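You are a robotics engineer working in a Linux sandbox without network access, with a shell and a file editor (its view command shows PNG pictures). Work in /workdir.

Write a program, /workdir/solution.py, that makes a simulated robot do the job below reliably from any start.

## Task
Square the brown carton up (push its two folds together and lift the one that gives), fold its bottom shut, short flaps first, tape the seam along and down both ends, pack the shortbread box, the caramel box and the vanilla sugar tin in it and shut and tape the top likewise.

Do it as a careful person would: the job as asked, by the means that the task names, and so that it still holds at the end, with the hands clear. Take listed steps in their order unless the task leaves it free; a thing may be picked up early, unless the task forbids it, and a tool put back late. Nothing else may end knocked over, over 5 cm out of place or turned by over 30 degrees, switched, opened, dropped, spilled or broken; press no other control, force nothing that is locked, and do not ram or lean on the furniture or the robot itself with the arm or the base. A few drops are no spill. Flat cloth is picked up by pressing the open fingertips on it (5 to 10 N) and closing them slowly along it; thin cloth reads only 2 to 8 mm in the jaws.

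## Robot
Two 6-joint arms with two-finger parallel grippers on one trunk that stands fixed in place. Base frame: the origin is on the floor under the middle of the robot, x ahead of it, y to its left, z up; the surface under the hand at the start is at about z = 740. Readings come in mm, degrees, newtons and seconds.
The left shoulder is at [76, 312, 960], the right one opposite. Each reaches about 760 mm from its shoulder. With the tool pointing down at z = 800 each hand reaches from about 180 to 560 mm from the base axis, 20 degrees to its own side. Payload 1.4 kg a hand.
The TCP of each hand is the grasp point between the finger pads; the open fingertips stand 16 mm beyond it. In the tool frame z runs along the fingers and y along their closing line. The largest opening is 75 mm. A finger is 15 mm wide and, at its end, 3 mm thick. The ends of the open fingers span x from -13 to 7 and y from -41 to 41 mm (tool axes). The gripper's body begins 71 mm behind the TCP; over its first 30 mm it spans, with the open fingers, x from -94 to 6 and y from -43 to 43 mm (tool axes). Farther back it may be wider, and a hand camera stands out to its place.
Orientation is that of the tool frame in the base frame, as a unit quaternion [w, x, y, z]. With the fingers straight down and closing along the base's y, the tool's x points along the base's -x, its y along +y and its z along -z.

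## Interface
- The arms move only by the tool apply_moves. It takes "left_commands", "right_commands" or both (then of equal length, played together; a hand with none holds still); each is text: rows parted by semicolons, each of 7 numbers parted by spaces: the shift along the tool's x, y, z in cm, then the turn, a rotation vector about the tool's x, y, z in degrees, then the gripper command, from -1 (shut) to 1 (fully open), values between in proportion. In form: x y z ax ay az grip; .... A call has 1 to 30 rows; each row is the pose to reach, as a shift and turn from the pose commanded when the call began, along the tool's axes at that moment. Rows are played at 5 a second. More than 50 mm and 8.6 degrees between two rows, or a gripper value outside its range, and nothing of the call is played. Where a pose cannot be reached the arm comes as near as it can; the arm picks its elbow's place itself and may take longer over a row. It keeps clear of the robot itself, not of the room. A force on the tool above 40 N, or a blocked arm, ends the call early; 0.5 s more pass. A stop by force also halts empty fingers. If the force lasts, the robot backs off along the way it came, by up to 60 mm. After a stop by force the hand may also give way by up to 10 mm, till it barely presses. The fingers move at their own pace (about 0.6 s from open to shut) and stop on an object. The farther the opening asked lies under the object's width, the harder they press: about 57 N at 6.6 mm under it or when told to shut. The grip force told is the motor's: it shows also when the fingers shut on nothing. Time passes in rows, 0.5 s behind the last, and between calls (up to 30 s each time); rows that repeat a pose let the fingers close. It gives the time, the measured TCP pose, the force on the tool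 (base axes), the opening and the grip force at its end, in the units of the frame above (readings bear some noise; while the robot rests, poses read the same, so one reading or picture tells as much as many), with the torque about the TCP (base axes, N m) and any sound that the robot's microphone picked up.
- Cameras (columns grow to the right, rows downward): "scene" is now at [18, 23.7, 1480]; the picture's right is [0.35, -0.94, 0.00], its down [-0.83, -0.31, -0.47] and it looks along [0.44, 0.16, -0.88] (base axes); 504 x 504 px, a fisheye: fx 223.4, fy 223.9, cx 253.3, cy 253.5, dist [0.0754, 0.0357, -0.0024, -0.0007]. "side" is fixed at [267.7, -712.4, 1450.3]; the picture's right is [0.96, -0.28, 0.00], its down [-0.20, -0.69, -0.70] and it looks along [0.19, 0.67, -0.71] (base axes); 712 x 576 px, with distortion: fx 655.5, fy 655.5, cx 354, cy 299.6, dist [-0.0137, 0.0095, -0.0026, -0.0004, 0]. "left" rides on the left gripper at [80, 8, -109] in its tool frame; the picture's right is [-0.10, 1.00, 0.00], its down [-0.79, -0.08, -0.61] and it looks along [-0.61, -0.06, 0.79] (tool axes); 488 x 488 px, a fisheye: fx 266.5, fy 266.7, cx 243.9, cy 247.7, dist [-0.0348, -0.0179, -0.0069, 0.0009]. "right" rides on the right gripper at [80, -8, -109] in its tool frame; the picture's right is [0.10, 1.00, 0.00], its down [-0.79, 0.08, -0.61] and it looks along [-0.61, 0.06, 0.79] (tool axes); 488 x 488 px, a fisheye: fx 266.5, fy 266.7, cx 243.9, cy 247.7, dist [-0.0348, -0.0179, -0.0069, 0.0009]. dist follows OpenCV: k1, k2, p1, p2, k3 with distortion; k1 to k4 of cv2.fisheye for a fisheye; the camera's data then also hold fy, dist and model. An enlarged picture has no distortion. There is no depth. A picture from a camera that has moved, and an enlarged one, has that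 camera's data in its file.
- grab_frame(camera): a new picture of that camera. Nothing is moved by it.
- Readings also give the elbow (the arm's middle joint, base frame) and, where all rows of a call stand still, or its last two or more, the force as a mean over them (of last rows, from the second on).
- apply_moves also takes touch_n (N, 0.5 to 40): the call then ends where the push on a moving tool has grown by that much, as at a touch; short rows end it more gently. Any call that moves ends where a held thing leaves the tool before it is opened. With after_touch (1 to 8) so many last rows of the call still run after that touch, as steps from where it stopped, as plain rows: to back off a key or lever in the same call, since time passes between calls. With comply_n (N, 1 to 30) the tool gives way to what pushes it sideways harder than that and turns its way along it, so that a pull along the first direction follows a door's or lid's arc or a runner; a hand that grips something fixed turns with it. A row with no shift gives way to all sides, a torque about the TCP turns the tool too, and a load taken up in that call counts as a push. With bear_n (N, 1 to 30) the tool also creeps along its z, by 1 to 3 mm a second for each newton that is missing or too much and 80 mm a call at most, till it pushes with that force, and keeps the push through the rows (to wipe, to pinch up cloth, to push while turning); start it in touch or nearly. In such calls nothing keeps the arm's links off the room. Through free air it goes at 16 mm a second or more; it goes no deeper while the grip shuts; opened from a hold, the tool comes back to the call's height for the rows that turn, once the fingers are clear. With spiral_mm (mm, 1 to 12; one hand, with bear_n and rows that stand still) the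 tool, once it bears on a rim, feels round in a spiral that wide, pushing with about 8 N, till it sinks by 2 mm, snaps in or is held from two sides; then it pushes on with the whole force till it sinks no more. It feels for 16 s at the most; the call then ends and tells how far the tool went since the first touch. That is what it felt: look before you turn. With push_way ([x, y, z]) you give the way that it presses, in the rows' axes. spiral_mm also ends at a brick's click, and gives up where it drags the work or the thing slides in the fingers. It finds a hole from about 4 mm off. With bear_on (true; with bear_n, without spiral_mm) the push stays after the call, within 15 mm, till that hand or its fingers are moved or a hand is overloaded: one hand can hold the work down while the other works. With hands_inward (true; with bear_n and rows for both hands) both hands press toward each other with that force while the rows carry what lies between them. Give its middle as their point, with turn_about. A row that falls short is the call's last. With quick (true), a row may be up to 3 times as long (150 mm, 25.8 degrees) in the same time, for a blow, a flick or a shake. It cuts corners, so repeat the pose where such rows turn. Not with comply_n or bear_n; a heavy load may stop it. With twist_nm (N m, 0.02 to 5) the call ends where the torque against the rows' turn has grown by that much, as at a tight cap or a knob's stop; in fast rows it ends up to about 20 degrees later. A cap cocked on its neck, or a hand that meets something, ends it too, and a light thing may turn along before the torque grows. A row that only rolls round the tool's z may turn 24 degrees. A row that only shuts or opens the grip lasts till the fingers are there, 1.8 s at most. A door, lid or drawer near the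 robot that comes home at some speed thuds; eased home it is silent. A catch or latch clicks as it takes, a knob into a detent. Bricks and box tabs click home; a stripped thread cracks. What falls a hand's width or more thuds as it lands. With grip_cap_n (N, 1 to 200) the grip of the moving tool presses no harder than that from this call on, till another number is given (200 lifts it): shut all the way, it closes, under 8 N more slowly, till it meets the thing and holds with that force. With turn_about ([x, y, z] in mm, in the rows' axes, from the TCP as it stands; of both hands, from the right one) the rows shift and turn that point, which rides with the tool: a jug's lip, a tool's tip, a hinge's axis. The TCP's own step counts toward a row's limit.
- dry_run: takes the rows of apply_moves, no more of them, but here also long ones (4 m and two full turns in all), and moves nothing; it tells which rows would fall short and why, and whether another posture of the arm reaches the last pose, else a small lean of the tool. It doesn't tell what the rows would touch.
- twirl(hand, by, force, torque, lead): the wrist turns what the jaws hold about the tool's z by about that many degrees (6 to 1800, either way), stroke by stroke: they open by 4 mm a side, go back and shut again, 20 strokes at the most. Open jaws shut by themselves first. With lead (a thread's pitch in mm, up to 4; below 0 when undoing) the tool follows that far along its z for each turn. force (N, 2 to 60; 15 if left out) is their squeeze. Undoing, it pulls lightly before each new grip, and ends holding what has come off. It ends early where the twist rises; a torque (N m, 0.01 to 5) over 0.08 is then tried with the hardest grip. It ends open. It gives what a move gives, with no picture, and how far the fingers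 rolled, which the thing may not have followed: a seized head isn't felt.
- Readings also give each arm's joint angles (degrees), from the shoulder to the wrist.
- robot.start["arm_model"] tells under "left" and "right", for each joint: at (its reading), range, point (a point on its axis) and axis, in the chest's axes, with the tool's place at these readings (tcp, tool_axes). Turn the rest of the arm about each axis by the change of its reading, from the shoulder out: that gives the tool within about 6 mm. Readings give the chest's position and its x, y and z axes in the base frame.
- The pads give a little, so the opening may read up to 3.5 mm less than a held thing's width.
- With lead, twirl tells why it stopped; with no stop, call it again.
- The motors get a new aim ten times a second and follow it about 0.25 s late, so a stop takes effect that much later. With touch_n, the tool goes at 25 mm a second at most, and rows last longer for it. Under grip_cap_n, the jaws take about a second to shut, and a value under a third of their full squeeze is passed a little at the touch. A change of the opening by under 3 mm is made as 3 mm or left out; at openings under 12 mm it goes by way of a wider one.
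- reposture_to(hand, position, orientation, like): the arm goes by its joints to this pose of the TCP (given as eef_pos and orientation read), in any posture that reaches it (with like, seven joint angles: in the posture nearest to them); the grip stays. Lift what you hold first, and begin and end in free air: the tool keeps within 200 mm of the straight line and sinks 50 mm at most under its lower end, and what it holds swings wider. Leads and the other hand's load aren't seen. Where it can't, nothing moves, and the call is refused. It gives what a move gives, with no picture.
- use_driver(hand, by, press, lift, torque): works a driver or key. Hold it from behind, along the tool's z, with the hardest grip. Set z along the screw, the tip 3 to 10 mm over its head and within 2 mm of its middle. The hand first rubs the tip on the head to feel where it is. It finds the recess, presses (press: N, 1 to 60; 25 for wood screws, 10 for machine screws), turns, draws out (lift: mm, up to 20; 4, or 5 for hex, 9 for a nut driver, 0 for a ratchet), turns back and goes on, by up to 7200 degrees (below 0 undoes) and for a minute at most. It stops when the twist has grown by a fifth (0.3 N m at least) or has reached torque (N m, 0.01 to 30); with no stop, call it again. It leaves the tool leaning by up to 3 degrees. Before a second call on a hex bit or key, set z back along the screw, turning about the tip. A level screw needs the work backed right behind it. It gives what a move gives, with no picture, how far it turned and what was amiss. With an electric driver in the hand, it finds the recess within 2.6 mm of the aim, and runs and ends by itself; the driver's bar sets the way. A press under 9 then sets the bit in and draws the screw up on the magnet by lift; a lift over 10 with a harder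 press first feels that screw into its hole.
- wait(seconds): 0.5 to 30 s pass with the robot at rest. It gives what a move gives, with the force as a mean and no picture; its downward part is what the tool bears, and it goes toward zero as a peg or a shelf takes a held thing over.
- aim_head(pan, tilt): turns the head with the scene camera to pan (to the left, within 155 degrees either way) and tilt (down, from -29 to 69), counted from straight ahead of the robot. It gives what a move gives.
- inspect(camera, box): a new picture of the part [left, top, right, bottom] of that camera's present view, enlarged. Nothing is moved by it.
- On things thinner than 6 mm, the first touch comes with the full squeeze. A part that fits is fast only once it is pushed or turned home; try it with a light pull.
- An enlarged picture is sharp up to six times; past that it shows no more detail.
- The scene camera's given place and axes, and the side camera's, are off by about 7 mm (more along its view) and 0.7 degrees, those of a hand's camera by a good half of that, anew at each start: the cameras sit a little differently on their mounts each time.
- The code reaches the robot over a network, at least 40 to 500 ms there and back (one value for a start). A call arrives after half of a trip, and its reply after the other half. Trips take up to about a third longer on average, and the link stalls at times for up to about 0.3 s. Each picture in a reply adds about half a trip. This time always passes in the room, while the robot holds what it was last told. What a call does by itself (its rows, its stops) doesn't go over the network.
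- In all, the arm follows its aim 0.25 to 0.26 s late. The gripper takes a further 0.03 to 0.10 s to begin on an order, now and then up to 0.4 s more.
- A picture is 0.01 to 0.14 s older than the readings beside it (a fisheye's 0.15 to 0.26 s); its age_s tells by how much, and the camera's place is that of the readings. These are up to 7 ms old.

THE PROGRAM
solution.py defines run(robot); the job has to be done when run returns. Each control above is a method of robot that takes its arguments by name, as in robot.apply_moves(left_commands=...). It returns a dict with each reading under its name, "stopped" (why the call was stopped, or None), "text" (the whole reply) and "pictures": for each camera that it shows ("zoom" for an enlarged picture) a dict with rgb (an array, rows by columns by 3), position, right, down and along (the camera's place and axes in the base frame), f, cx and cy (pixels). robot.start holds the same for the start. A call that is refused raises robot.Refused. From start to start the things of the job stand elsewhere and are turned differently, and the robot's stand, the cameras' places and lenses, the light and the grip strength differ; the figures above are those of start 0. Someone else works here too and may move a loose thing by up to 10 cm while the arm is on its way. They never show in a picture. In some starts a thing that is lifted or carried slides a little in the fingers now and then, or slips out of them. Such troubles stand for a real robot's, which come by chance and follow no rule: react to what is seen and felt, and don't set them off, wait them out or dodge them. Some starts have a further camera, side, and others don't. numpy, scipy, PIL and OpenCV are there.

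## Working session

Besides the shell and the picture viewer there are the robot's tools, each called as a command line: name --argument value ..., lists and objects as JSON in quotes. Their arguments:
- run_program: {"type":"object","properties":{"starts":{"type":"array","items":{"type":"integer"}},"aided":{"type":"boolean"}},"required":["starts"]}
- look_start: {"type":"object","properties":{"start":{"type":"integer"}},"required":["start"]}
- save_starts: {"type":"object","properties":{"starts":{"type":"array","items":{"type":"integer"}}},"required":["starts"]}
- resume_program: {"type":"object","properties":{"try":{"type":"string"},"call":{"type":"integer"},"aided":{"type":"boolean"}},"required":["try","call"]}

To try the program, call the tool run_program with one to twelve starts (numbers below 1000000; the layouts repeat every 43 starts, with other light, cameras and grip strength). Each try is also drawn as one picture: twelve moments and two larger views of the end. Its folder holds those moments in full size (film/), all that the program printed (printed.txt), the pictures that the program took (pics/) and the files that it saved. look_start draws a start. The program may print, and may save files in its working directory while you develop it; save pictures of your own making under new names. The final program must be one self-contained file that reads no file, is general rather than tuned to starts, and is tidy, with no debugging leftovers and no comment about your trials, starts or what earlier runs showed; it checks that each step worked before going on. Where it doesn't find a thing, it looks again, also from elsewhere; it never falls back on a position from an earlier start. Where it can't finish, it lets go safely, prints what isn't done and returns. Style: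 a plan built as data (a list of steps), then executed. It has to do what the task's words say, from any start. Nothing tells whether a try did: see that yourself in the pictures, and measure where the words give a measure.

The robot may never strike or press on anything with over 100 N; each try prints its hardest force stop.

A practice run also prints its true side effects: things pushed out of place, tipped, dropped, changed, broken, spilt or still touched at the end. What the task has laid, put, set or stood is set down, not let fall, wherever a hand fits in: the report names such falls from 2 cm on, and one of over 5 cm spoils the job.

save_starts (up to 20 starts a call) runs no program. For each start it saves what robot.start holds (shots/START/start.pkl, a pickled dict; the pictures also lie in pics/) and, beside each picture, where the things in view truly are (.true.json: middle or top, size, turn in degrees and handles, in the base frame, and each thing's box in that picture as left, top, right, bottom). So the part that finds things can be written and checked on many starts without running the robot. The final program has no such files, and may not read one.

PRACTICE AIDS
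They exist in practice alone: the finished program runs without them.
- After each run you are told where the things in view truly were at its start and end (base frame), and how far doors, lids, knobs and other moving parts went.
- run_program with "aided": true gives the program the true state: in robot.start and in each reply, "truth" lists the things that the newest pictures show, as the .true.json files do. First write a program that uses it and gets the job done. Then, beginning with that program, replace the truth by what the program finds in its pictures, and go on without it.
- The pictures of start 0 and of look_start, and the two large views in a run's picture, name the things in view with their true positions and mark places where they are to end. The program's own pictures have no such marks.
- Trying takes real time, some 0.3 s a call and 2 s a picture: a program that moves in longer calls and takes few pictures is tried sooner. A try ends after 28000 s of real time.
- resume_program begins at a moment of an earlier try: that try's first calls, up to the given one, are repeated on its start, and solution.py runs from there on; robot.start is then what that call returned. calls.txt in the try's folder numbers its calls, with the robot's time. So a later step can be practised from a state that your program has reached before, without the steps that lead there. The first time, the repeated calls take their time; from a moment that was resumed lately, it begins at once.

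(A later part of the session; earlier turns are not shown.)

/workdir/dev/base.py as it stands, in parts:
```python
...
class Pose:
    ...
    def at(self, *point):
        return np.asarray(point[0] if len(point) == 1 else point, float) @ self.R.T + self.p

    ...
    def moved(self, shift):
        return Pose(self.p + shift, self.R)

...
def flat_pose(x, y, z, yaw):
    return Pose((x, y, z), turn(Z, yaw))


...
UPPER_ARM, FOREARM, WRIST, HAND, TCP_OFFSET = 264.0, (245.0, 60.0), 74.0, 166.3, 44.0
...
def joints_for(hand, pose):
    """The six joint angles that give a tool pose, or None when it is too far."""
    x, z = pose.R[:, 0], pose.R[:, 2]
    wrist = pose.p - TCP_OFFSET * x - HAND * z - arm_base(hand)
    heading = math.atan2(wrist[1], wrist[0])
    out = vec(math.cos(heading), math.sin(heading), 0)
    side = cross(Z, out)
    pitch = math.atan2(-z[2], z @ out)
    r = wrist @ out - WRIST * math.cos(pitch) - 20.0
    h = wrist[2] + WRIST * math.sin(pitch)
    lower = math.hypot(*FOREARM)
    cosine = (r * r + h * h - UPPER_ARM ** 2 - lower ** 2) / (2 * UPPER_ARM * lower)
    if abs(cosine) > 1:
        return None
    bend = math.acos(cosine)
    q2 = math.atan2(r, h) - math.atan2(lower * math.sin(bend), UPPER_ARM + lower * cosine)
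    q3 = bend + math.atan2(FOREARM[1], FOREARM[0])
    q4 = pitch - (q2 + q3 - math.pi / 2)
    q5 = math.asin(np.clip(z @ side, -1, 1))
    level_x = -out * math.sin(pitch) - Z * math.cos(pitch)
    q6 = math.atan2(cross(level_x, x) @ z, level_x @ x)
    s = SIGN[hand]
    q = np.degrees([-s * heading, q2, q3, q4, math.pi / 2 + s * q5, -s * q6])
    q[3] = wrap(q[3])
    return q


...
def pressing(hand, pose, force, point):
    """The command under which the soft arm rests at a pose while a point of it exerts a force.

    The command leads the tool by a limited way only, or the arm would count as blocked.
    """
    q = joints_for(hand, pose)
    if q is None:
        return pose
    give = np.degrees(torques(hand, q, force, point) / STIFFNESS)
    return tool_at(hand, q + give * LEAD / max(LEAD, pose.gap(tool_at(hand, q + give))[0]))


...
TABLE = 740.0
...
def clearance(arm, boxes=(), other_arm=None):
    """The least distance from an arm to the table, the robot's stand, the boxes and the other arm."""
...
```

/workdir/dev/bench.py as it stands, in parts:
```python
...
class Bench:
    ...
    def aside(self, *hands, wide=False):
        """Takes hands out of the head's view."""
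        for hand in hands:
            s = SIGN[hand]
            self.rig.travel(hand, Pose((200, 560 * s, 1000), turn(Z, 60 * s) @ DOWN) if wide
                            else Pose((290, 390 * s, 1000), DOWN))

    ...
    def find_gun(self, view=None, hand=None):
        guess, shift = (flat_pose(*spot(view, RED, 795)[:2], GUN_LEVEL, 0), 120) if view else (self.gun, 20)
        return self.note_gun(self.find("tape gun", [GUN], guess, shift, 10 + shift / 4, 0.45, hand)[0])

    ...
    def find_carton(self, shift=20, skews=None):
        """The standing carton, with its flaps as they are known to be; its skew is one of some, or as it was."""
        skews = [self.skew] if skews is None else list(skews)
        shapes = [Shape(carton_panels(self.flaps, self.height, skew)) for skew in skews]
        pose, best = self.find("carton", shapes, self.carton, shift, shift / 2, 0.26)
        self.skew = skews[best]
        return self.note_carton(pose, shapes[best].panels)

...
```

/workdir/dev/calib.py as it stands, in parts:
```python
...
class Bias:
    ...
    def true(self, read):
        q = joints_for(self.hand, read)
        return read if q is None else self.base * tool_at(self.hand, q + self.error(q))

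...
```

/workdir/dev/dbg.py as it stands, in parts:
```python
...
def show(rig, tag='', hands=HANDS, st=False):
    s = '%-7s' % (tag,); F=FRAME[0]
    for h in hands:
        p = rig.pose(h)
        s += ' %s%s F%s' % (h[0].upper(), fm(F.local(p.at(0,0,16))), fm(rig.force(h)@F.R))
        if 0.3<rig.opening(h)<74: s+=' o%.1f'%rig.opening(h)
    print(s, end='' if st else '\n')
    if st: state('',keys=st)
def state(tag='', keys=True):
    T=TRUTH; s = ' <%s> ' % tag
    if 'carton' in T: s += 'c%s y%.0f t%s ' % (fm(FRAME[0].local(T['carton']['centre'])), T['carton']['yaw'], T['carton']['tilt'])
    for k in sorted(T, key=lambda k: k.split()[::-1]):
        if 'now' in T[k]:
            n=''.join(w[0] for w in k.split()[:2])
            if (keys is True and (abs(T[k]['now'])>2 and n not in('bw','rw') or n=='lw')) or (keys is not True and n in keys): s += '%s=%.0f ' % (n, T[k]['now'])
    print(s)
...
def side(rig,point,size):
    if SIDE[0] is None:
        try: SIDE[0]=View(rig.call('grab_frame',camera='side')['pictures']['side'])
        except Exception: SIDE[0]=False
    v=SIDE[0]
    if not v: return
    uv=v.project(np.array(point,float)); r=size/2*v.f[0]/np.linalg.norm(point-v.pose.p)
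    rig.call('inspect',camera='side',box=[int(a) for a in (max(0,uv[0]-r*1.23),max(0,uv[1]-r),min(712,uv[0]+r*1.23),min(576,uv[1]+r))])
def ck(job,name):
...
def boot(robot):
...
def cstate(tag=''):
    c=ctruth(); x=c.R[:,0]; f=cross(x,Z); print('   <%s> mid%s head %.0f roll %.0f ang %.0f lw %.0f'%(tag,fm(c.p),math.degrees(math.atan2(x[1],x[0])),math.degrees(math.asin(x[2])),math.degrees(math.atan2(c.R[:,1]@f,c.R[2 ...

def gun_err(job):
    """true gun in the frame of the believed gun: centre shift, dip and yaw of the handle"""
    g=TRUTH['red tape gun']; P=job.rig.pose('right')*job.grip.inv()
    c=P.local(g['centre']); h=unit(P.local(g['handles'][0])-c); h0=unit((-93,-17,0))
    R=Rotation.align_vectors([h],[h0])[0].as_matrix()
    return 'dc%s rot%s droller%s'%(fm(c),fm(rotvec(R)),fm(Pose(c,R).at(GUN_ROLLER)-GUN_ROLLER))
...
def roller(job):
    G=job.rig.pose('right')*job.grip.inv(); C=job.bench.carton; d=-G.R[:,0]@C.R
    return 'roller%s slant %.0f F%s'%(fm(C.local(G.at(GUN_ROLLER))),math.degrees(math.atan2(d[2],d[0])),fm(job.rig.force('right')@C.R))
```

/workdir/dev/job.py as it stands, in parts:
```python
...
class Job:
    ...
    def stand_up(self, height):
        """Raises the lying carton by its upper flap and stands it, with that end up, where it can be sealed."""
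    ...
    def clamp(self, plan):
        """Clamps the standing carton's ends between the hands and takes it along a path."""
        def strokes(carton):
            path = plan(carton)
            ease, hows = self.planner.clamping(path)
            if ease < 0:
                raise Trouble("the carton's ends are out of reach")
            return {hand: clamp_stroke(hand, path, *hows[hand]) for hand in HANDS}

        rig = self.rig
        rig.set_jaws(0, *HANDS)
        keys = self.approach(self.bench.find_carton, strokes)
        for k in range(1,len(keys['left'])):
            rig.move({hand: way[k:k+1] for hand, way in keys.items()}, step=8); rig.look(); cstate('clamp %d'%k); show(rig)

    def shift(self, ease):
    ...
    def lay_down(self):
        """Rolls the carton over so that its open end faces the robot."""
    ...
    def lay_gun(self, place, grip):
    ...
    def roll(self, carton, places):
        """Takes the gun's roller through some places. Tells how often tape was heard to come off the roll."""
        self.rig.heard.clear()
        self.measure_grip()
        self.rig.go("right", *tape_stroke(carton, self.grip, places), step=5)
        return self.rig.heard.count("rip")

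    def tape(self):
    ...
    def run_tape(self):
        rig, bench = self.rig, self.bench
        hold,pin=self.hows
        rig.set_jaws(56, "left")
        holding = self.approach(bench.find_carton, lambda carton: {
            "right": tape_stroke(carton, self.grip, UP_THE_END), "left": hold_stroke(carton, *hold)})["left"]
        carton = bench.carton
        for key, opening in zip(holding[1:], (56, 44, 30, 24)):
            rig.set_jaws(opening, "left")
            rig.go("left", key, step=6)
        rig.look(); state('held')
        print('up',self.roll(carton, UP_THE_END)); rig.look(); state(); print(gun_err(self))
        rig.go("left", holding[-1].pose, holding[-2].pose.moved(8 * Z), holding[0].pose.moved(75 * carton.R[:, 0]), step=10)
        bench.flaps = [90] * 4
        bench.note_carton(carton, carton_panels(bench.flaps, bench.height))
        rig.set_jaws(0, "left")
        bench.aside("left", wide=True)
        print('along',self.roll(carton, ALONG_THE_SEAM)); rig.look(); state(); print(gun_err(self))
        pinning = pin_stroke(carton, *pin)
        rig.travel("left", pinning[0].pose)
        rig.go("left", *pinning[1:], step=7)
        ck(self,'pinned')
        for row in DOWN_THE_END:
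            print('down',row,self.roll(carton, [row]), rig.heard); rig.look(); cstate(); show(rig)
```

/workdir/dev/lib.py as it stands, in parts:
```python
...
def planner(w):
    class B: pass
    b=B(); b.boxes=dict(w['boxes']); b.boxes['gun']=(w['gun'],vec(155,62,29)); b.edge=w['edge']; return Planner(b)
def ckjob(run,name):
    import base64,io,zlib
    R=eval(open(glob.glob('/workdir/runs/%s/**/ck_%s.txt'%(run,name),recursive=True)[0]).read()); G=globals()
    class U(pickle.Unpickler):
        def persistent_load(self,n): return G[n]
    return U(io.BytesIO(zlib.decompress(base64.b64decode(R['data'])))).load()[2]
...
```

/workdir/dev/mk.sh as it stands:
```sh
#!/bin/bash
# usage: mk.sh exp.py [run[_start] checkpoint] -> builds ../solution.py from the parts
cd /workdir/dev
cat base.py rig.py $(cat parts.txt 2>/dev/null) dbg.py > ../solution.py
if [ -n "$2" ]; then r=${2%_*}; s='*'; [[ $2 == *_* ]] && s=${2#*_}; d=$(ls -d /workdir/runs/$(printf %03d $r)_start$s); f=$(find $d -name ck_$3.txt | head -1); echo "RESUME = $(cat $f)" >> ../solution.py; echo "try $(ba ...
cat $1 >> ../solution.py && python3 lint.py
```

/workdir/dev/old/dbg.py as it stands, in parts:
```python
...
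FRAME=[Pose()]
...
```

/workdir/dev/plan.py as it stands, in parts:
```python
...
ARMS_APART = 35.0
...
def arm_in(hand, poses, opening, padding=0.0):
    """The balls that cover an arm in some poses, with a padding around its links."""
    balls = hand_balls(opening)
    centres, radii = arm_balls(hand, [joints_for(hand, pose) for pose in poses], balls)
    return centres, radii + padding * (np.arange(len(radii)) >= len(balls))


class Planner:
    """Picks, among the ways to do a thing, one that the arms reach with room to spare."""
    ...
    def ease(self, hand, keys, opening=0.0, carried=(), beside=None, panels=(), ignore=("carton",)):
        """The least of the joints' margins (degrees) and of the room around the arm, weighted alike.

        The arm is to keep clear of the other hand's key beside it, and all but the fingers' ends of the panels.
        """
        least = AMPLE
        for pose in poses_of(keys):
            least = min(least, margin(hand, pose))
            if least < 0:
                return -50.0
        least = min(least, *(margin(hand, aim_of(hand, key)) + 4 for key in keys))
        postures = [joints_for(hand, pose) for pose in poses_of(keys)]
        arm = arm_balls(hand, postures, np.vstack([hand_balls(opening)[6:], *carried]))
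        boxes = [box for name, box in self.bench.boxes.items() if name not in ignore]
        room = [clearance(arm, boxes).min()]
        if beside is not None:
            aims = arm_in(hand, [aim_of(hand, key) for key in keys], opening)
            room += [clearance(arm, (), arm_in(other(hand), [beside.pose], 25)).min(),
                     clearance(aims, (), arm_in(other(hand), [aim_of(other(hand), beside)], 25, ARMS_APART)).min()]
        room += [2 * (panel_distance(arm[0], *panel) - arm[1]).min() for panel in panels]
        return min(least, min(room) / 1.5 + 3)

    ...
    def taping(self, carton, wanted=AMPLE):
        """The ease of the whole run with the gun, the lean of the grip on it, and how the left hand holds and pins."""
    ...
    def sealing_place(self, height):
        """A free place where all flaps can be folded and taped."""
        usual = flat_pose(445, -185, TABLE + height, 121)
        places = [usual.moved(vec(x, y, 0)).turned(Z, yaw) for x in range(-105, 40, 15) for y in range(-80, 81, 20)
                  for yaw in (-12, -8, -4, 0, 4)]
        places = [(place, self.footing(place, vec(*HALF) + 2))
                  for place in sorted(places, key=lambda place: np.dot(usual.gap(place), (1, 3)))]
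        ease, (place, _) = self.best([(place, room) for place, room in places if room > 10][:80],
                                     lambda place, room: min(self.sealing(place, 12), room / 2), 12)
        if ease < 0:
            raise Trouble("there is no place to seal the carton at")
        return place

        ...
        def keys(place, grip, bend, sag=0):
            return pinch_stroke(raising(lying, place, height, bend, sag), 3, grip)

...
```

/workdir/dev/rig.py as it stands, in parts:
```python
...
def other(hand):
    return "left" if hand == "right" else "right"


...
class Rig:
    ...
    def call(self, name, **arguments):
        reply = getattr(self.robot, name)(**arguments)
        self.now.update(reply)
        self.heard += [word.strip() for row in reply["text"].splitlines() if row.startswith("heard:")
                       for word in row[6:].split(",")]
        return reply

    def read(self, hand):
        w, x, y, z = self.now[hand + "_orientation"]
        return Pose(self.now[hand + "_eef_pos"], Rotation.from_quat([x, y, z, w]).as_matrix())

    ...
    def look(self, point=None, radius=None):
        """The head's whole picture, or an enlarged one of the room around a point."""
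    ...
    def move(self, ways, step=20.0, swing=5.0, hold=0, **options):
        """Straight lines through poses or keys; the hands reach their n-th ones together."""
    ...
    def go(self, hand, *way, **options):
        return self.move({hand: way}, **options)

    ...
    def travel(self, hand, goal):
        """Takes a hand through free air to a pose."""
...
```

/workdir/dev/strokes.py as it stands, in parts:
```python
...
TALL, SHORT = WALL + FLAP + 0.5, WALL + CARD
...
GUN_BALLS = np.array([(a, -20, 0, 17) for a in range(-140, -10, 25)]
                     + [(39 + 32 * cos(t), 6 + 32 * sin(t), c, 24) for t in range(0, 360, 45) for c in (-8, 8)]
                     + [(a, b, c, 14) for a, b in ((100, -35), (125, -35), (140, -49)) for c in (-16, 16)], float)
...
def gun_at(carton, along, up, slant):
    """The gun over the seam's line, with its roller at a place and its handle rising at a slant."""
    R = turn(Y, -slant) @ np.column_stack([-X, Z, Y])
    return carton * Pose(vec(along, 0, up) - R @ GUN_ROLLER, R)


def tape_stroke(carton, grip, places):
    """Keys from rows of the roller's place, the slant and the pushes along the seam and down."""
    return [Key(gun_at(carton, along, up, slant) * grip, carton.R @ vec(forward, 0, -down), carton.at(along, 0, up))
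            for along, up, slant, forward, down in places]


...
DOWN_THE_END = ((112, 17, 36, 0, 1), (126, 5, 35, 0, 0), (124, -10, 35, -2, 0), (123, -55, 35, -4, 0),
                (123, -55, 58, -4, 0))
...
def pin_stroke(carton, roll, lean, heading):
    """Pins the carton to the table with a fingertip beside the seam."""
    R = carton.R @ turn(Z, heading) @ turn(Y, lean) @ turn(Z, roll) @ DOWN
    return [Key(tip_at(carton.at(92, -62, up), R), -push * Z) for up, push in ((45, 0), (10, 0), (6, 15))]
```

```bash
cd /workdir/dev; python3 - <<'EOF'
s=open('base.py').read()
s=s.replace('"""The six joint angles that give a tool pose, or None when it is too far."""','"""The six joint angles that give a tool pose; the arm is stretched out toward one that is too far."""')
s=s.replace('''    cosine = (r * r + h * h - UPPER_ARM ** 2 - lower ** 2) / (2 * UPPER_ARM * lower)
    if abs(cosine) > 1:
        return None
''','''    cosine = np.clip((r * r + h * h - UPPER_ARM ** 2 - lower ** 2) / (2 * UPPER_ARM * lower), -1, 1)
''')
s=s.replace('''    if q is None:
        return pose
''','').replace('''    if q is None:
        return -90.0
''','')
open('base.py','w').write(s)
s=open('calib.py').read()
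s=s.replace('return read if q is None else self.base * tool_at','return self.base * tool_at').replace('''        if q is None:
            return true
''','')
open('calib.py','w').write(s)
EOF
grep -n "is None" base.py calib.py rig.py plan.py | head -20
cat > t.py <<'EOF'
from lib import *
job=ckjob('083_start0','pinned'); C=job.bench.carton; job.planner.bench=job.bench
res=[]
for how in product((180,225,270,315),(48,60,72),(-25,-32,-40,-47,-55)):
    ks=pin_stroke(C,*how); e=job.planner.ease('left',ks,ignore=('carton','gun'))
    if e<3: continue
    L=arm_in('left',[ks[-1].pose],0); o=[]
    for sl in (36,45):
        G=gun_at(C,130,0,sl).at(GUN_BALLS[:,:3]); d=np.linalg.norm(L[0][0][:,None]-G[None],axis=-1)-L[1][:,None]-GUN_BALLS[:,3]
        o+=[d[:25].min().round(),d[25:].min().round()]
    print(how,round(e),*o)
EOF
python3 t.py
```

```text
base.py:90:        about = self.p if about is None else np.asarray(about, float)
base.py:280:        if self.k is None:
base.py:287:        if self.k is None:
base.py:307:        image = self.rgb if image is None else image
rig.py:23:    if isinstance(key, Pose) or key.force is None:
rig.py:25:    return pressing(hand, key.pose, key.force, key.pose.at(0, 0, TIP) if key.point is None else key.point)
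rig.py:79:        if point is None:
rig.py:162:        return arm_balls(hand, joints_for(hand, self.pose(hand)) if q is None else q, balls)
(180, 48, -25) 15 7.0 26.0 1.0 4.0
(180, 48, -32) 15 11.0 30.0 5.0 7.0
(180, 48, -40) 15 15.0 28.0 9.0 12.0
(180, 48, -47) 6 19.0 10.0 13.0 7.0
(180, 60, -25) 15 10.0 15.0 12.0 4.0
(180, 60, -32) 15 17.0 24.0 16.0 15.0
(180, 60, -40) 15 25.0 34.0 21.0 21.0
(180, 60, -47) 15 29.0 31.0 25.0 23.0
(180, 72, -25) 15 22.0 8.0 21.0 19.0
(180, 72, -32) 15 28.0 18.0 28.0 23.0
(180, 72, -40) 15 33.0 31.0 32.0 30.0
(180, 72, -47) 15 36.0 36.0 35.0 34.0
(225, 48, -25) 15 27.0 32.0 28.0 14.0
(225, 48, -32) 15 34.0 29.0 34.0 17.0
(225, 60, -25) 15 34.0 26.0 32.0 21.0
(225, 60, -32) 15 36.0 33.0 35.0 27.0
(225, 60, -40) 15 39.0 32.0 37.0 28.0
(225, 72, -25) 15 34.0 21.0 33.0 30.0
(225, 72, -32) 15 37.0 32.0 36.0 36.0
(225, 72, -40) 15 39.0 36.0 39.0 37.0
(225, 72, -47) 15 40.0 26.0 39.0 37.0
(270, 48, -25) 15 -25.0 34.0 -13.0 26.0
(270, 48, -32) 15 -10.0 33.0 -1.0 26.0
(270, 48, -40) 6 8.0 14.0 15.0 24.0
(270, 60, -25) 15 -4.0 32.0 9.0 33.0
(270, 60, -32) 15 10.0 36.0 20.0 36.0
(270, 60, -40) 15 26.0 29.0 35.0 38.0
(270, 72, -25) 15 16.0 29.0 30.0 40.0
(270, 72, -32) 15 28.0 35.0 39.0 43.0
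(270, 72, -40) 15 40.0 37.0 40.0 45.0
(270, 72, -47) 15 41.0 29.0 41.0 45.0
(315, 48, -25) 15 -19.0 31.0 -19.0 28.0
(315, 48, -32) 15 -10.0 35.0 -10.0 33.0
(315, 48, -40) 15 1.0 29.0 1.0 35.0
(315, 60, -25) 15 -9.0 28.0 -10.0 37.0
(315, 60, -32) 15 3.0 35.0 3.0 40.0
(315, 60, -40) 15 18.0 37.0 18.0 44.0
(315, 60, -47) 15 31.0 28.0 30.0 43.0
(315, 72, -25) 11 -1.0 26.0 5.0 42.0
(315, 72, -32) 15 15.0 34.0 19.0 47.0
(315, 72, -40) 15 32.0 38.0 35.0 48.0
(315, 72, -47) 15 40.0 32.0 39.0 50.0
```

```bash
cd /workdir/dev; python3 - <<'EOF'
s=open('plan.py').read()
s=s.replace("room += [clearance(arm, (), arm_in(other(hand), [beside.pose], 25)).min(),","room += [clearance(arm, (), arm_in(other(hand), [beside.pose], 25, ARMS_APART + 10)).min(),")
open('plan.py','w').write(s)
EOF
cat > t2.py <<'EOF'
from lib import *
from multiprocessing import Pool
class B: boxes={}; edge=200
P=Planner(B)
def one(a):
    H,x,y=a; s='%d %d %d: '%a
    for head in (110,115,120,125,130,135):
        C=flat_pose(x,y,740+H,head)
        s+=' %d:%3.0f'%(head,P.taping(C)[0])
    return s
if __name__=='__main__':
    for s in Pool(2).map(one,list(product((TALL,SHORT),(380,410,440,470),(-130,-170,-210,-250)))): print(s)
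EOF
time python3 t2.py
```

```text
176 380 -130:  110:-16 115: -8 120: -2 125: -6 130:-17 135:-24
176 380 -170:  110:-18 115: -4 120:  1 125:-11 130:-14 135: -7
176 380 -210:  110:-14 115:  3 120:  1 125: -3 130:  3 135: 10
176 380 -250:  110: -6 115: 10 120: 11 125: 13 130:  7 135: 13
176 410 -130:  110:-26 115:-15 120: -3 125: 10 130:  1 135: -5
176 410 -170:  110:-27 115:-11 120:  5 125: 10 130:  4 135:  8
176 410 -210:  110:-21 115: -4 120: 11 125: 15 130: 15 135:  9
176 410 -250:  110:-15 115:  3 120: 15 125: 15 130: 15 135: 12
176 440 -130:  110:-35 115:-25 120:-10 125:  5 130: 15 135: 15
176 440 -170:  110:-33 115:-19 120: -3 125: 12 130: 15 135: 15
176 440 -210:  110:-26 115:-12 120:  6 125: 15 130: 15 135: 15
176 440 -250:  110:-50 115:-50 120:-50 125:-50 130:-50 135:-50
176 470 -130:  110:-42 115:-31 120:-19 125: -2 130: 13 135: 15
176 470 -170:  110:-38 115:-25 120: -8 125:  6 130: 15 135: 15
176 470 -210:  110:-33 115:-18 120: -2 125: 14 130: 15 135: 15
176 470 -250:  110:-50 115:-50 120:-50 125:-50 130:-50 135:-50
104 380 -130:  110: -2 115: -5 120: -5 125:-12 130:-17 135:-24
104 380 -170:  110: -2 115: -5 120: -5 125:-11 130:-21 135:-23
104 380 -210:  110: -2 115: -5 120: -5 125:-11 130:-18 135:-14
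104 380 -250:  110: -2 115: -5 120: -5 125:-10 130:-14 135:-14
104 410 -130:  110: -3 115:  6 120: -0 125: -4 130: -5 135: -9
104 410 -170:  110: -5 115:  3 120: -0 125: -4 130: -5 135:-11
104 410 -210:  110: -9 115:  3 120: -0 125: -4 130: -5 135:-10
104 410 -250:  110: -8 115:  7 120: -0 125: -5 130: -5 135: -5
104 440 -130:  110:-14 115: -1 120:  5 125: 11 130:  5 135:  1
104 440 -170:  110:-18 115: -4 120:  7 125: 10 130:  5 135:  1
104 440 -210:  110:-21 115: -5 120: 10 125:  4 130: -2 135: -5
104 440 -250:  110:-16 115:  1 120: 10 125:  4 130: -2 135: -6
104 470 -130:  110:-23 115:-13 120: -1 125: 11 130: 15 135: 14
104 470 -170:  110:-27 115:-16 120: -2 125: 15 130: 15 135: 14
104 470 -210:  110:-28 115:-14 120:  4 125: 15 130: 15 135: 13
104 470 -250:  110:-23 115: -9 120:  9 125: 15 130: 11 135:  4
real	0m20.487s
user	0m38.179s
sys	0m0.095s
```

```bash
cd /workdir/dev; python3 - <<'EOF'
s=open('plan.py').read()
s=s.replace("usual = flat_pose(445, -185, TABLE + height, 121)","usual = flat_pose(452, -180, TABLE + height, 126)")
s=s.replace("for yaw in (-12, -8, -4, 0, 4)]","for yaw in (-16, -12, -8, -4, 0)]")
open('plan.py','w').write(s)
s=open('job.py').read()
s=s.replace('''        for k in range(1,len(keys['left'])):
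            rig.move({hand: way[k:k+1] for hand, way in keys.items()}, step=8); rig.look(); cstate('clamp %d'%k); show(rig)
''','''        rig.move(keys, step=8)
''')
a=s.index("        for row in DOWN_THE_END:")
s=s[:a]
s=s.replace("rig.look(); state(); print(gun_err(self))","print(roller(self))").replace("        rig.look(); state('held')\n","")
open('job.py','w').write(s)
EOF
cat > e.py <<'EOF'
def run(robot):
    job=boot(robot); rig,b,P=job.rig,job.bench,job.planner
    b.gun=b.boxes['gun'][0]; QUIET[0]=True
    job.tape(); C=b.carton; FRAME[0]=C; print(C,job.hows)
    for row in ((112, 17, 36, 1, 3), (126, 12, 36, 3, 0),(130, 0, 36, 2, 1),(126, -15, 36, -1, 2),(124, -35, 36, -4, 2),(124, -55, 36, -4, 2),(124, -55, 48, -4, 2),(124, -55, 58, -4, 2)):
        print('down',row,job.roll(C, [row]), rig.heard, roller(job)); rig.look(); show(rig,'',['left'],'x')
    side(rig,C.at(150,0,30),350)
    rig.call('grab_frame',camera='left')
EOF
./mk.sh e.py 80 folded
```

```text
try 080_start0 call 169
built
```

resume_program --try "080_start0" --call 169 --aided true

```text
start 0: the program ran to its end; ended at 663 s after 84 calls; force stops 0; side effects: parcel gun is still touched; parcel back bottom is still touched; picture: runs/086_start0/film.png
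truly, at the start (base frame, mm): brown carton middle [430.0, -99.0, 742.0], turned -92.0 degrees; shortbread box middle [607.0, 149.0, 769.0], turned 58.0 degrees; brown carton inside top [385.0, -97.0, 818.0], turned -92.0 degrees; caramel box middle [517.0, 203.0, 766.0], turned 62.0 degrees; vanilla sugar tin middle [431.0, 266.0, 768.0], turned 66.0 degrees; brown carton front bottom flap middle [341.0, -95.0, 742.0], turned to 0.0 degrees (shut 90.0, open 0.0); brown carton left bottom flap middle [346.0, -60.0, 748.0], turned to 0.0 degrees (shut 90.0, open 0.0); brown carton back bottom flap middle [334.0, -245.0, 751.0], turned to 0.0 degrees (shut 90.0, open 0.0); brown carton left wall middle [431.0, -64.0, 748.0], turned to 2.0 degrees (shut 90.0, open 0.0); brown carton right bottom flap middle [337.0, -280.0, 744.0], turned to -0.0 degrees (shut 90.0, open 0.0); brown carton back wall middle [423.0, -249.0, 751.0], turned to 178.0 degrees (shut 90.0, open 0.0); brown carton right wall middle [421.0, -284.0, 744.0], turned to 2.0 degrees (shut 90.0, open 0.0); brown carton left top flap middle [516.0, -67.0, 748.0], turned to 0.0 degrees (shut 90.0, open 0.0); brown carton front top flap middle [518.0, -103.0, 742.0], turned to 0.0 degrees (shut 90.0, open 0.0); brown carton back top flap middle [512.0, -252.0, 751.0], turned to 0.0 degrees (shut 90.0, open 0.0); brown carton right top flap middle [506.0, -287.0, 744.0], turned to -0.0 degrees (shut 90.0, open 0.0)
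truly, at the end (base frame, mm): brown carton middle [373.0, -225.0, 866.0], turned -55.0 degrees; shortbread box middle [607.0, 149.0, 769.0], turned 58.0 degrees; brown carton inside top [435.0, -180.0, 911.0], turned -55.0 degrees; caramel box middle [517.0, 203.0, 766.0], turned 62.0 degrees; vanilla sugar tin middle [431.0, 266.0, 768.0], turned 66.0 degrees; red tape gun middle [341.0, -43.0, 1005.0], turned -56.0 degrees; brown carton left bottom flap middle [393.0, -120.0, 913.0], turned to 89.8 degrees (shut 90.0, open 0.0); brown carton left wall middle [371.0, -89.0, 866.0], turned to 89.9 degrees (shut 90.0, open 0.0); brown carton back bottom flap middle [467.0, -158.0, 917.0], turned to 90.1 degrees (shut 90.0, open 0.0); brown carton back wall middle [498.0, -136.0, 866.0], turned to 90.1 degrees (shut 90.0, open 0.0); brown carton front bottom flap middle [404.0, -203.0, 917.0], turned to 90.1 degrees (shut 90.0, open 0.0); brown carton left top flap middle [371.0, -89.0, 781.0], turned to -0.0 degrees (shut 90.0, open 0.0); brown carton back top flap middle [498.0, -136.0, 778.0], turned to 0.8 degrees (shut 90.0, open 0.0); brown carton right bottom flap middle [478.0, -240.0, 913.0], turned to 89.8 degrees (shut 90.0, open 0.0); brown carton right wall middle [500.0, -271.0, 866.0], turned to 89.9 degrees (shut 90.0, open 0.0); brown carton front top flap middle [373.0, -224.0, 778.0], turned to 1.1 degrees (shut 90.0, open 0.0)
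truly, parts that move: brown carton front bottom flap turns from 90 (shut) to 0 (open) degrees: 0 at the start, 0 to 90.3 on the way, 90.1 at the end; brown carton left bottom flap turns from 90 (shut) to 0 (open) degrees: 0 at the start, 0 to 90.1 on the way, 89.8 at the end; brown carton back bottom flap turns from 90 (shut) to 0 (open) degrees: 0 at the start, 0 to 90.3 on the way, 90.1 at the end; brown carton left wall turns from 90 (shut) to 0 (open) degrees: 2 at the start, 2 to 90 on the way, 89.9 at the end; brown carton right bottom flap turns from 90 (shut) to 0 (open) degrees: -0 at the start, -0 to 90.1 on the way, 89.8 at the end; brown carton back wall turns from 90 (shut) to 0 (open) degrees: 178 at the start, 90 to 178 on the way, 90.1 at the end; brown carton right wall turns from 90 (shut) to 0 (open) degrees: 2 at the start, 2 to 90 on the way, 89.9 at the end; brown carton left top flap turns from 90 (shut) to 0 (open) degrees: 0 at the start, 0 to 0 on the way, -0 at the end
ck gun 197
up 6
roller(-48 1 15) slant 81 F(-1 0 3)
along 8
roller(97 0 13) slant 39 F(-1 0 4)
ck pinned 218
[435.0 -177.9 916.5 | x -0.58 0.82 0.00 | z 0.00 0.00 1.00] ((50, 0), (315, 72, -40))
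down (112, 17, 36, 1, 3) 0 [] roller(122 -0 3) slant 38 F(0 -0 -4)
        L(92 -63 3) F(2 -0 17) <> c(-1 78 -50) y-55 t90 
down (126, 12, 36, 3, 0) 0 [] roller(152 -13 9) slant 40 F(-2 1 -4)
        L(92 -63 3) F(2 -0 14) <> c(-1 78 -50) y-55 t90 
down (130, 0, 36, 2, 1) 0 [] roller(150 -9 -5) slant 39 F(-1 -0 -4)
        L(92 -63 3) F(2 0 14) <> c(-1 78 -50) y-55 t90 
down (126, -15, 36, -1, 2) 0 [] roller(121 8 -21) slant 35 F(-1 1 -4)
        L(92 -63 3) F(2 1 15) <> c(-1 78 -50) y-55 t90 
down (124, -35, 36, -4, 2) 1 ['rip'] roller(118 9 -40) slant 35 F(4 1 -2)
        L(92 -63 3) F(1 0 15) <> c(-1 78 -50) y-55 t90 
down (124, -55, 36, -4, 2) 0 [] roller(118 8 -61) slant 35 F(2 -0 -3)
        L(92 -63 3) F(1 0 15) <> c(-1 78 -50) y-55 t90 
down (124, -55, 48, -4, 2) 0 [] roller(118 9 -63) slant 46 F(3 -0 -4)
        L(92 -63 3) F(1 0 14) <> c(-2 79 -50) y-55 t90 
   ! 249 heard: snap
down (124, -55, 58, -4, 2) 0 ['snap'] roller(123 2 -57) slant 56 F(6 -0 -1)
        L(92 -63 3) F(-0 1 15) <> c(-3 78 -50) y-55 t90
```

```bash
cd /workdir/dev; ./sheet.py last -3: 3 600
```

```text
/workdir/runs/086_start0 3 (1800, 600)
```

View /tmp/a.png

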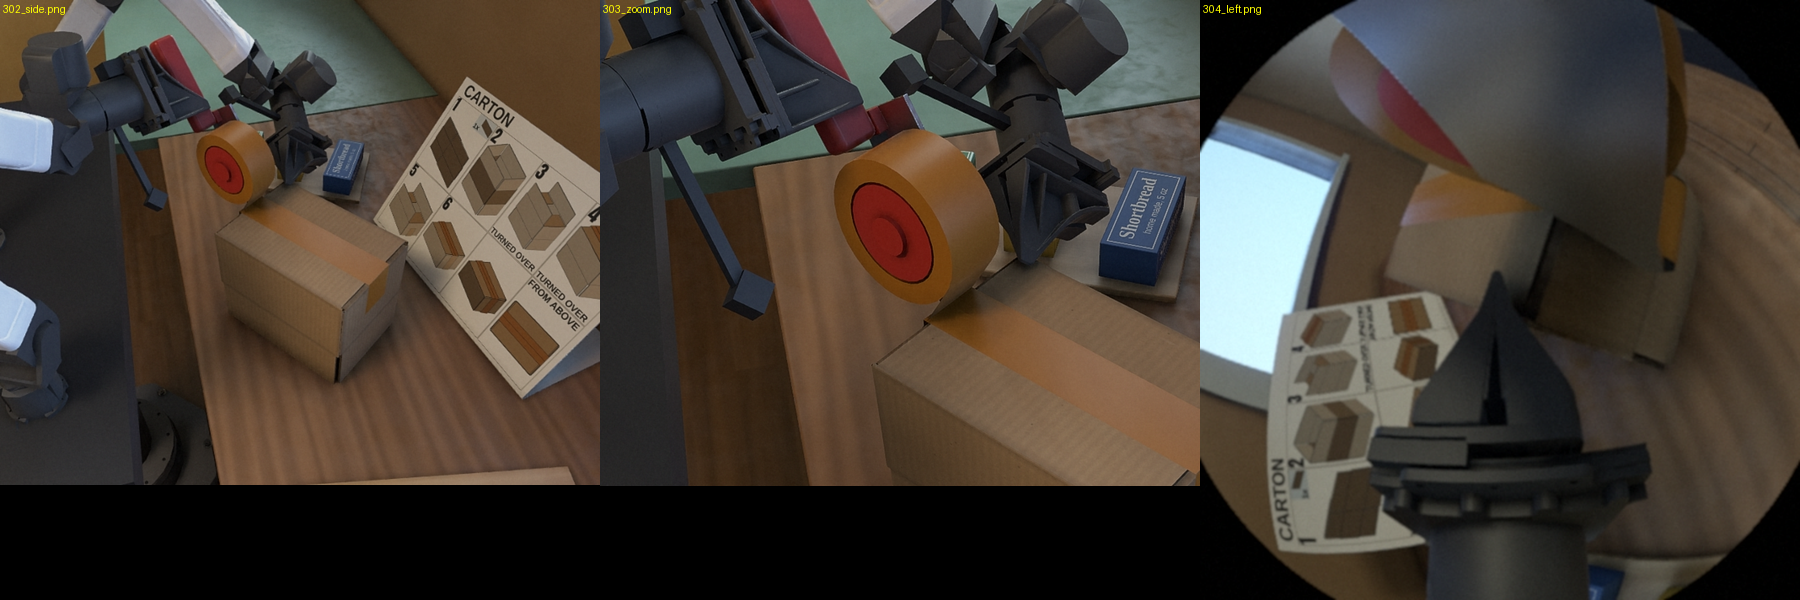

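```bash
cd /workdir/dev; cat > e.py <<'EOF'
def run(robot):
    job=boot(robot); rig,b,P=job.rig,job.bench,job.planner
    C=b.carton; FRAME[0]=C
    for row in ((108,16,40,0,3), (116,17,40,0,0), (127,10,40,0,0), (127,-8,40,0,0), (125,-12,40,-3,0), (124,-35,40,-4,0),(124,-58,40,-4,0), (124,-58,48,-4,0),(124,-58,52,-4,0),(124,-58,56,-4,0),(124,-58,60,-4,0)):
        print('down',row,job.roll(C, [row]), rig.heard, roller(job))
    rig.go('right',*tape_stroke(C,job.grip,((126,-58,55,0,0),(150,-50,55,0,0),(160,40,55,0,0))),step=8); print(rig.heard)
    rig.go('left',*pin_stroke(C,*job.hows[1])[1::-1],step=8)
    b.aside('left',wide=True)
    place,grip=job.parked
    rig.travel('right',(place*grip).moved(60*Z)); job.lay_gun(place,grip); b.aside('right',wide=True)
    b.find_gun(); b.find_carton(); rig.look(C.at(90,0,-30),90); state()
    ck(job,'taped')
    job.lay_down(); state(); cstate()
    ck(job,'laid')
    job.stand_up(SHORT); state(); cstate()
    ck(job,'up')
EOF
./mk.sh e.py 86 pinned
```

```text
try 086_start0 call 218
built
```

resume_program --try "086_start0" --call 218 --aided true

```text
start 0: the program ran to its end; ended at 791 s after 67 calls; force stops 0; side effects: none; picture: runs/087_start0/film.png
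truly, at the start (base frame, mm): brown carton middle [430.0, -99.0, 742.0], turned -92.0 degrees; shortbread box middle [607.0, 149.0, 769.0], turned 58.0 degrees; brown carton inside top [385.0, -97.0, 818.0], turned -92.0 degrees; caramel box middle [517.0, 203.0, 766.0], turned 62.0 degrees; vanilla sugar tin middle [431.0, 266.0, 768.0], turned 66.0 degrees; brown carton front bottom flap middle [341.0, -95.0, 742.0], turned to 0.0 degrees (shut 90.0, open 0.0); brown carton left bottom flap middle [346.0, -60.0, 748.0], turned to 0.0 degrees (shut 90.0, open 0.0); brown carton back bottom flap middle [334.0, -245.0, 751.0], turned to 0.0 degrees (shut 90.0, open 0.0); brown carton left wall middle [431.0, -64.0, 748.0], turned to 2.0 degrees (shut 90.0, open 0.0); brown carton right bottom flap middle [337.0, -280.0, 744.0], turned to -0.0 degrees (shut 90.0, open 0.0); brown carton back wall middle [423.0, -249.0, 751.0], turned to 178.0 degrees (shut 90.0, open 0.0); brown carton right wall middle [421.0, -284.0, 744.0], turned to 2.0 degrees (shut 90.0, open 0.0); brown carton left top flap middle [516.0, -67.0, 748.0], turned to 0.0 degrees (shut 90.0, open 0.0); brown carton front top flap middle [518.0, -103.0, 742.0], turned to 0.0 degrees (shut 90.0, open 0.0); brown carton back top flap middle [512.0, -252.0, 751.0], turned to 0.0 degrees (shut 90.0, open 0.0); brown carton right top flap middle [506.0, -287.0, 744.0], turned to -0.0 degrees (shut 90.0, open 0.0)
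truly, at the end (base frame, mm): brown carton middle [519.0, -122.0, 792.0], turned -55.0 degrees; shortbread box middle [607.0, 149.0, 769.0], turned 58.0 degrees; brown carton inside top [455.0, -166.0, 748.0], turned -55.0 degrees; caramel box middle [517.0, 203.0, 766.0], turned 62.0 degrees; vanilla sugar tin middle [431.0, 266.0, 768.0], turned 66.0 degrees; brown carton back top flap middle [393.0, -209.0, 882.0], turned to 0.8 degrees (shut 90.0, open 0.0); brown carton right top flap middle [519.0, -258.0, 877.0], turned to 0.0 degrees (shut 90.0, open 0.0); brown carton back wall middle [392.0, -210.0, 793.0], turned to 90.1 degrees (shut 90.0, open 0.0); brown carton right wall middle [519.0, -258.0, 793.0], turned to 89.9 degrees (shut 90.0, open 0.0); brown carton left top flap middle [392.0, -74.0, 877.0], turned to -0.0 degrees (shut 90.0, open 0.0); brown carton back bottom flap middle [424.0, -188.0, 742.0], turned to 89.9 degrees (shut 90.0, open 0.0); red tape gun middle [465.0, -606.0, 778.0], turned 25.0 degrees; brown carton right bottom flap middle [497.0, -227.0, 746.0], turned to 89.7 degrees (shut 90.0, open 0.0); brown carton front top flap middle [521.0, -120.0, 881.0], turned to -4.8 degrees (shut 90.0, open 0.0); tape board middle [497.0, -571.0, 744.0], turned -102.0 degrees; sweets board middle [517.0, 203.0, 744.0], turned 62.0 degrees
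truly, parts that move: brown carton front bottom flap turns from 90 (shut) to 0 (open) degrees: 0 at the start, 0 to 90.3 on the way, 90 at the end; brown carton left bottom flap turns from 90 (shut) to 0 (open) degrees: 0 at the start, 0 to 90.1 on the way, 89.7 at the end; brown carton back bottom flap turns from 90 (shut) to 0 (open) degrees: 0 at the start, 0 to 90.3 on the way, 89.9 at the end; brown carton left wall turns from 90 (shut) to 0 (open) degrees: 2 at the start, 2 to 90 on the way, 89.9 at the end; brown carton right bottom flap turns from 90 (shut) to 0 (open) degrees: -0 at the start, -0 to 90.1 on the way, 89.7 at the end; brown carton back wall turns from 90 (shut) to 0 (open) degrees: 178 at the start, 90 to 178 on the way, 90.1 at the end; brown carton right wall turns from 90 (shut) to 0 (open) degrees: 2 at the start, 2 to 90 on the way, 89.9 at the end; brown carton left top flap turns from 90 (shut) to 0 (open) degrees: 0 at the start, 0 to 0 on the way, -0 at the end
down (108, 16, 40, 0, 3) 0 [] roller(102 3 15) slant 39 F(-1 1 -2)
down (116, 17, 40, 0, 0) 0 [] roller(114 2 17) slant 40 F(-1 0 -5)
down (127, 10, 40, 0, 0) 0 [] roller(125 0 9) slant 40 F(-1 0 -4)
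down (127, -8, 40, 0, 0) 0 [] roller(126 -1 -5) slant 40 F(-0 1 -3)
down (125, -12, 40, -3, 0) 0 [] roller(118 3 -8) slant 39 F(1 1 -3)
down (124, -35, 40, -4, 0) 0 [] roller(118 3 -32) slant 39 F(4 -0 -3)
down (124, -58, 40, -4, 0) 0 [] roller(118 3 -55) slant 39 F(3 -2 -2)
down (124, -58, 48, -4, 0) 0 [] roller(117 2 -57) slant 46 F(4 0 -6)
   ! 245 heard: snap
down (124, -58, 52, -4, 0) 0 ['snap'] roller(119 2 -55) slant 50 F(6 -0 -4)
down (124, -58, 56, -4, 0) 0 [] roller(119 0 -55) slant 54 F(7 2 -3)
down (124, -58, 60, -4, 0) 0 [] roller(122 -5 -51) slant 59 F(6 1 -1)
[]
  see tape gun (465 -607 25) sc 0.62 k0 err (-0.5 -1.4 -0.1)
  see carton (438 -182 126) sc 0.37 k0 err (2.4 -2.0 0.2)
 <> c(-3 78 -50) y-54 t90 bb=90 fb=90 lb=90 rb=90 lw=90 
ck taped 265
  see carton (438 -182 126) sc 0.37 k0 err (2.4 -2.0 0.2)
  plan sealing_place [467.0 -160.0 844.0 | x -0.59 0.81 0.00]
  plan rolling ('10', ([420.0 -170.0 740.0 | x 0.98 0.21 0.00], 65))
  see carton (438 -182 126) sc 0.36 k0 err (2.4 -2.0 0.2)
  plan clamping ('10', {'right': (30, 35, 75), 'left': (0, 45, 30)})
  see carton (438 -182 126) sc 0.37 k0 err (2.4 -2.0 0.2)
  see lying car (418 -171 13) sc 0.56 k0 err (-35.3 -7.6 -0.4)
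 <> c(2 -23 -22) y-77 t180 bb=90 fb=90 lb=90 rb=90 lw=90 
   <> mid(454 -163 818) head 103 roll 0 ang 180 lw 90
ck laid 275
  plan sealing_place [467.0 -160.0 844.0 | x -0.59 0.81 0.00]
  see lying car (418 -171 13) sc 0.56 k0 err (-35.3 -7.6 -0.4)
  plan raising ('10', ([467.0 -160.0 844.0 | x -0.59 0.81 0.00], 'left', (1, -40, 16.0), 28, 0))
  see lying car (417 -171 12) sc 0.65 k0 err (-36.0 -7.6 -0.7)
   <carried> mid(455 -166 794) head 125 roll 1 ang -90 lw 90
  see carton (455 -165 125) sc 0.27 k0 err (-0.0 0.9 -0.1)
far flap -4 skew 90
 <> c(-3 -101 -124) y-55 t90 bb=90 fb=90 lb=90 rb=90 ft=-5 lw=90 
   <> mid(456 -166 793) head 125 roll 0 ang -90 lw 90
ck up 285
```

```bash
cd /workdir/dev; Z=1 ./sheet.py last : 4 480
```

```text
/workdir/runs/087_start0 10 (1920, 1440)
```

View /tmp/a.png

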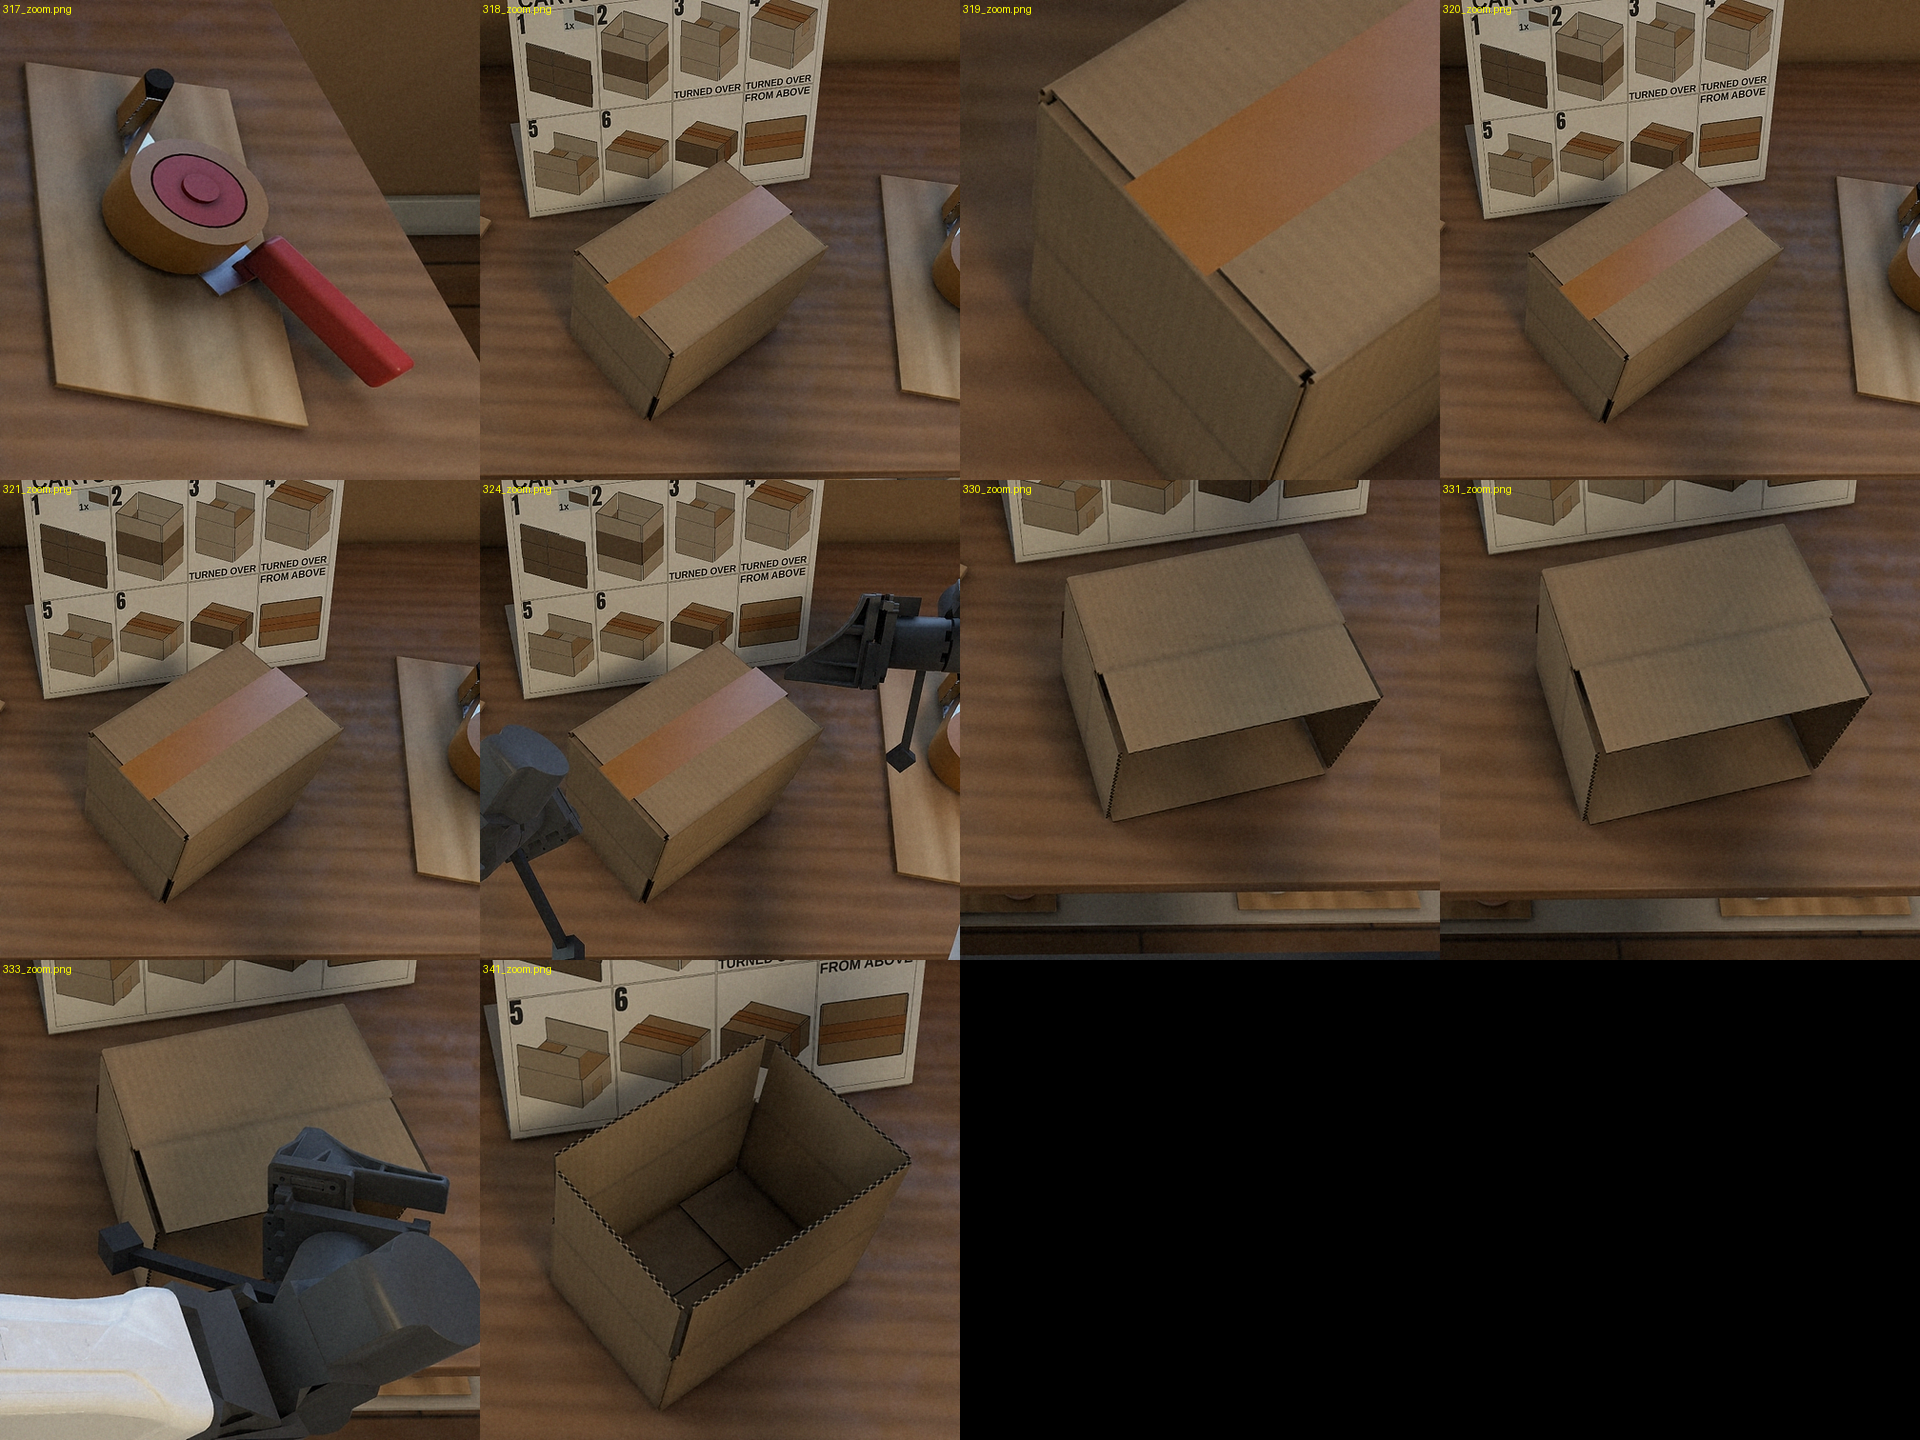

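```bash
cd /workdir/dev; cat > e.py <<'EOF'
def run(robot):
    job=boot(robot); rig,b,P=job.rig,job.bench,job.planner
    C=b.carton; FRAME[0]=C
    for row in ((108,16,38,0,6), (114,15,38,0,6), (120,11,38,-2,5), (123,3,38,-5,3), (123,-8,38,-7,1), (123,-25,38,-7,1),(123,-42,38,-7,1),(123,-58,38,-7,1)):
        print('down',row,job.roll(C, [row]), rig.heard, roller(job))
    rig.look(); state()
    rig.call('grab_frame',camera='left')
    for row in ((123,-58,48,-7,1),(123,-58,56,-6,0)):
        print('down',row,job.roll(C, [row]), rig.heard, roller(job))
    rig.go('right',*tape_stroke(C,job.grip,((126,-58,55,0,0),(150,-50,55,0,0),(160,60,55,0,0),(0,60,55,0,0))),step=12); print(rig.heard)
    rig.travel('right',(job.parked[0]*job.parked[1]).moved(90*Z))
    rig.look(C.at(90,0,-30),90); state()
EOF
./mk.sh e.py 86 pinned
```

```text
try 086_start0 call 218
built
```

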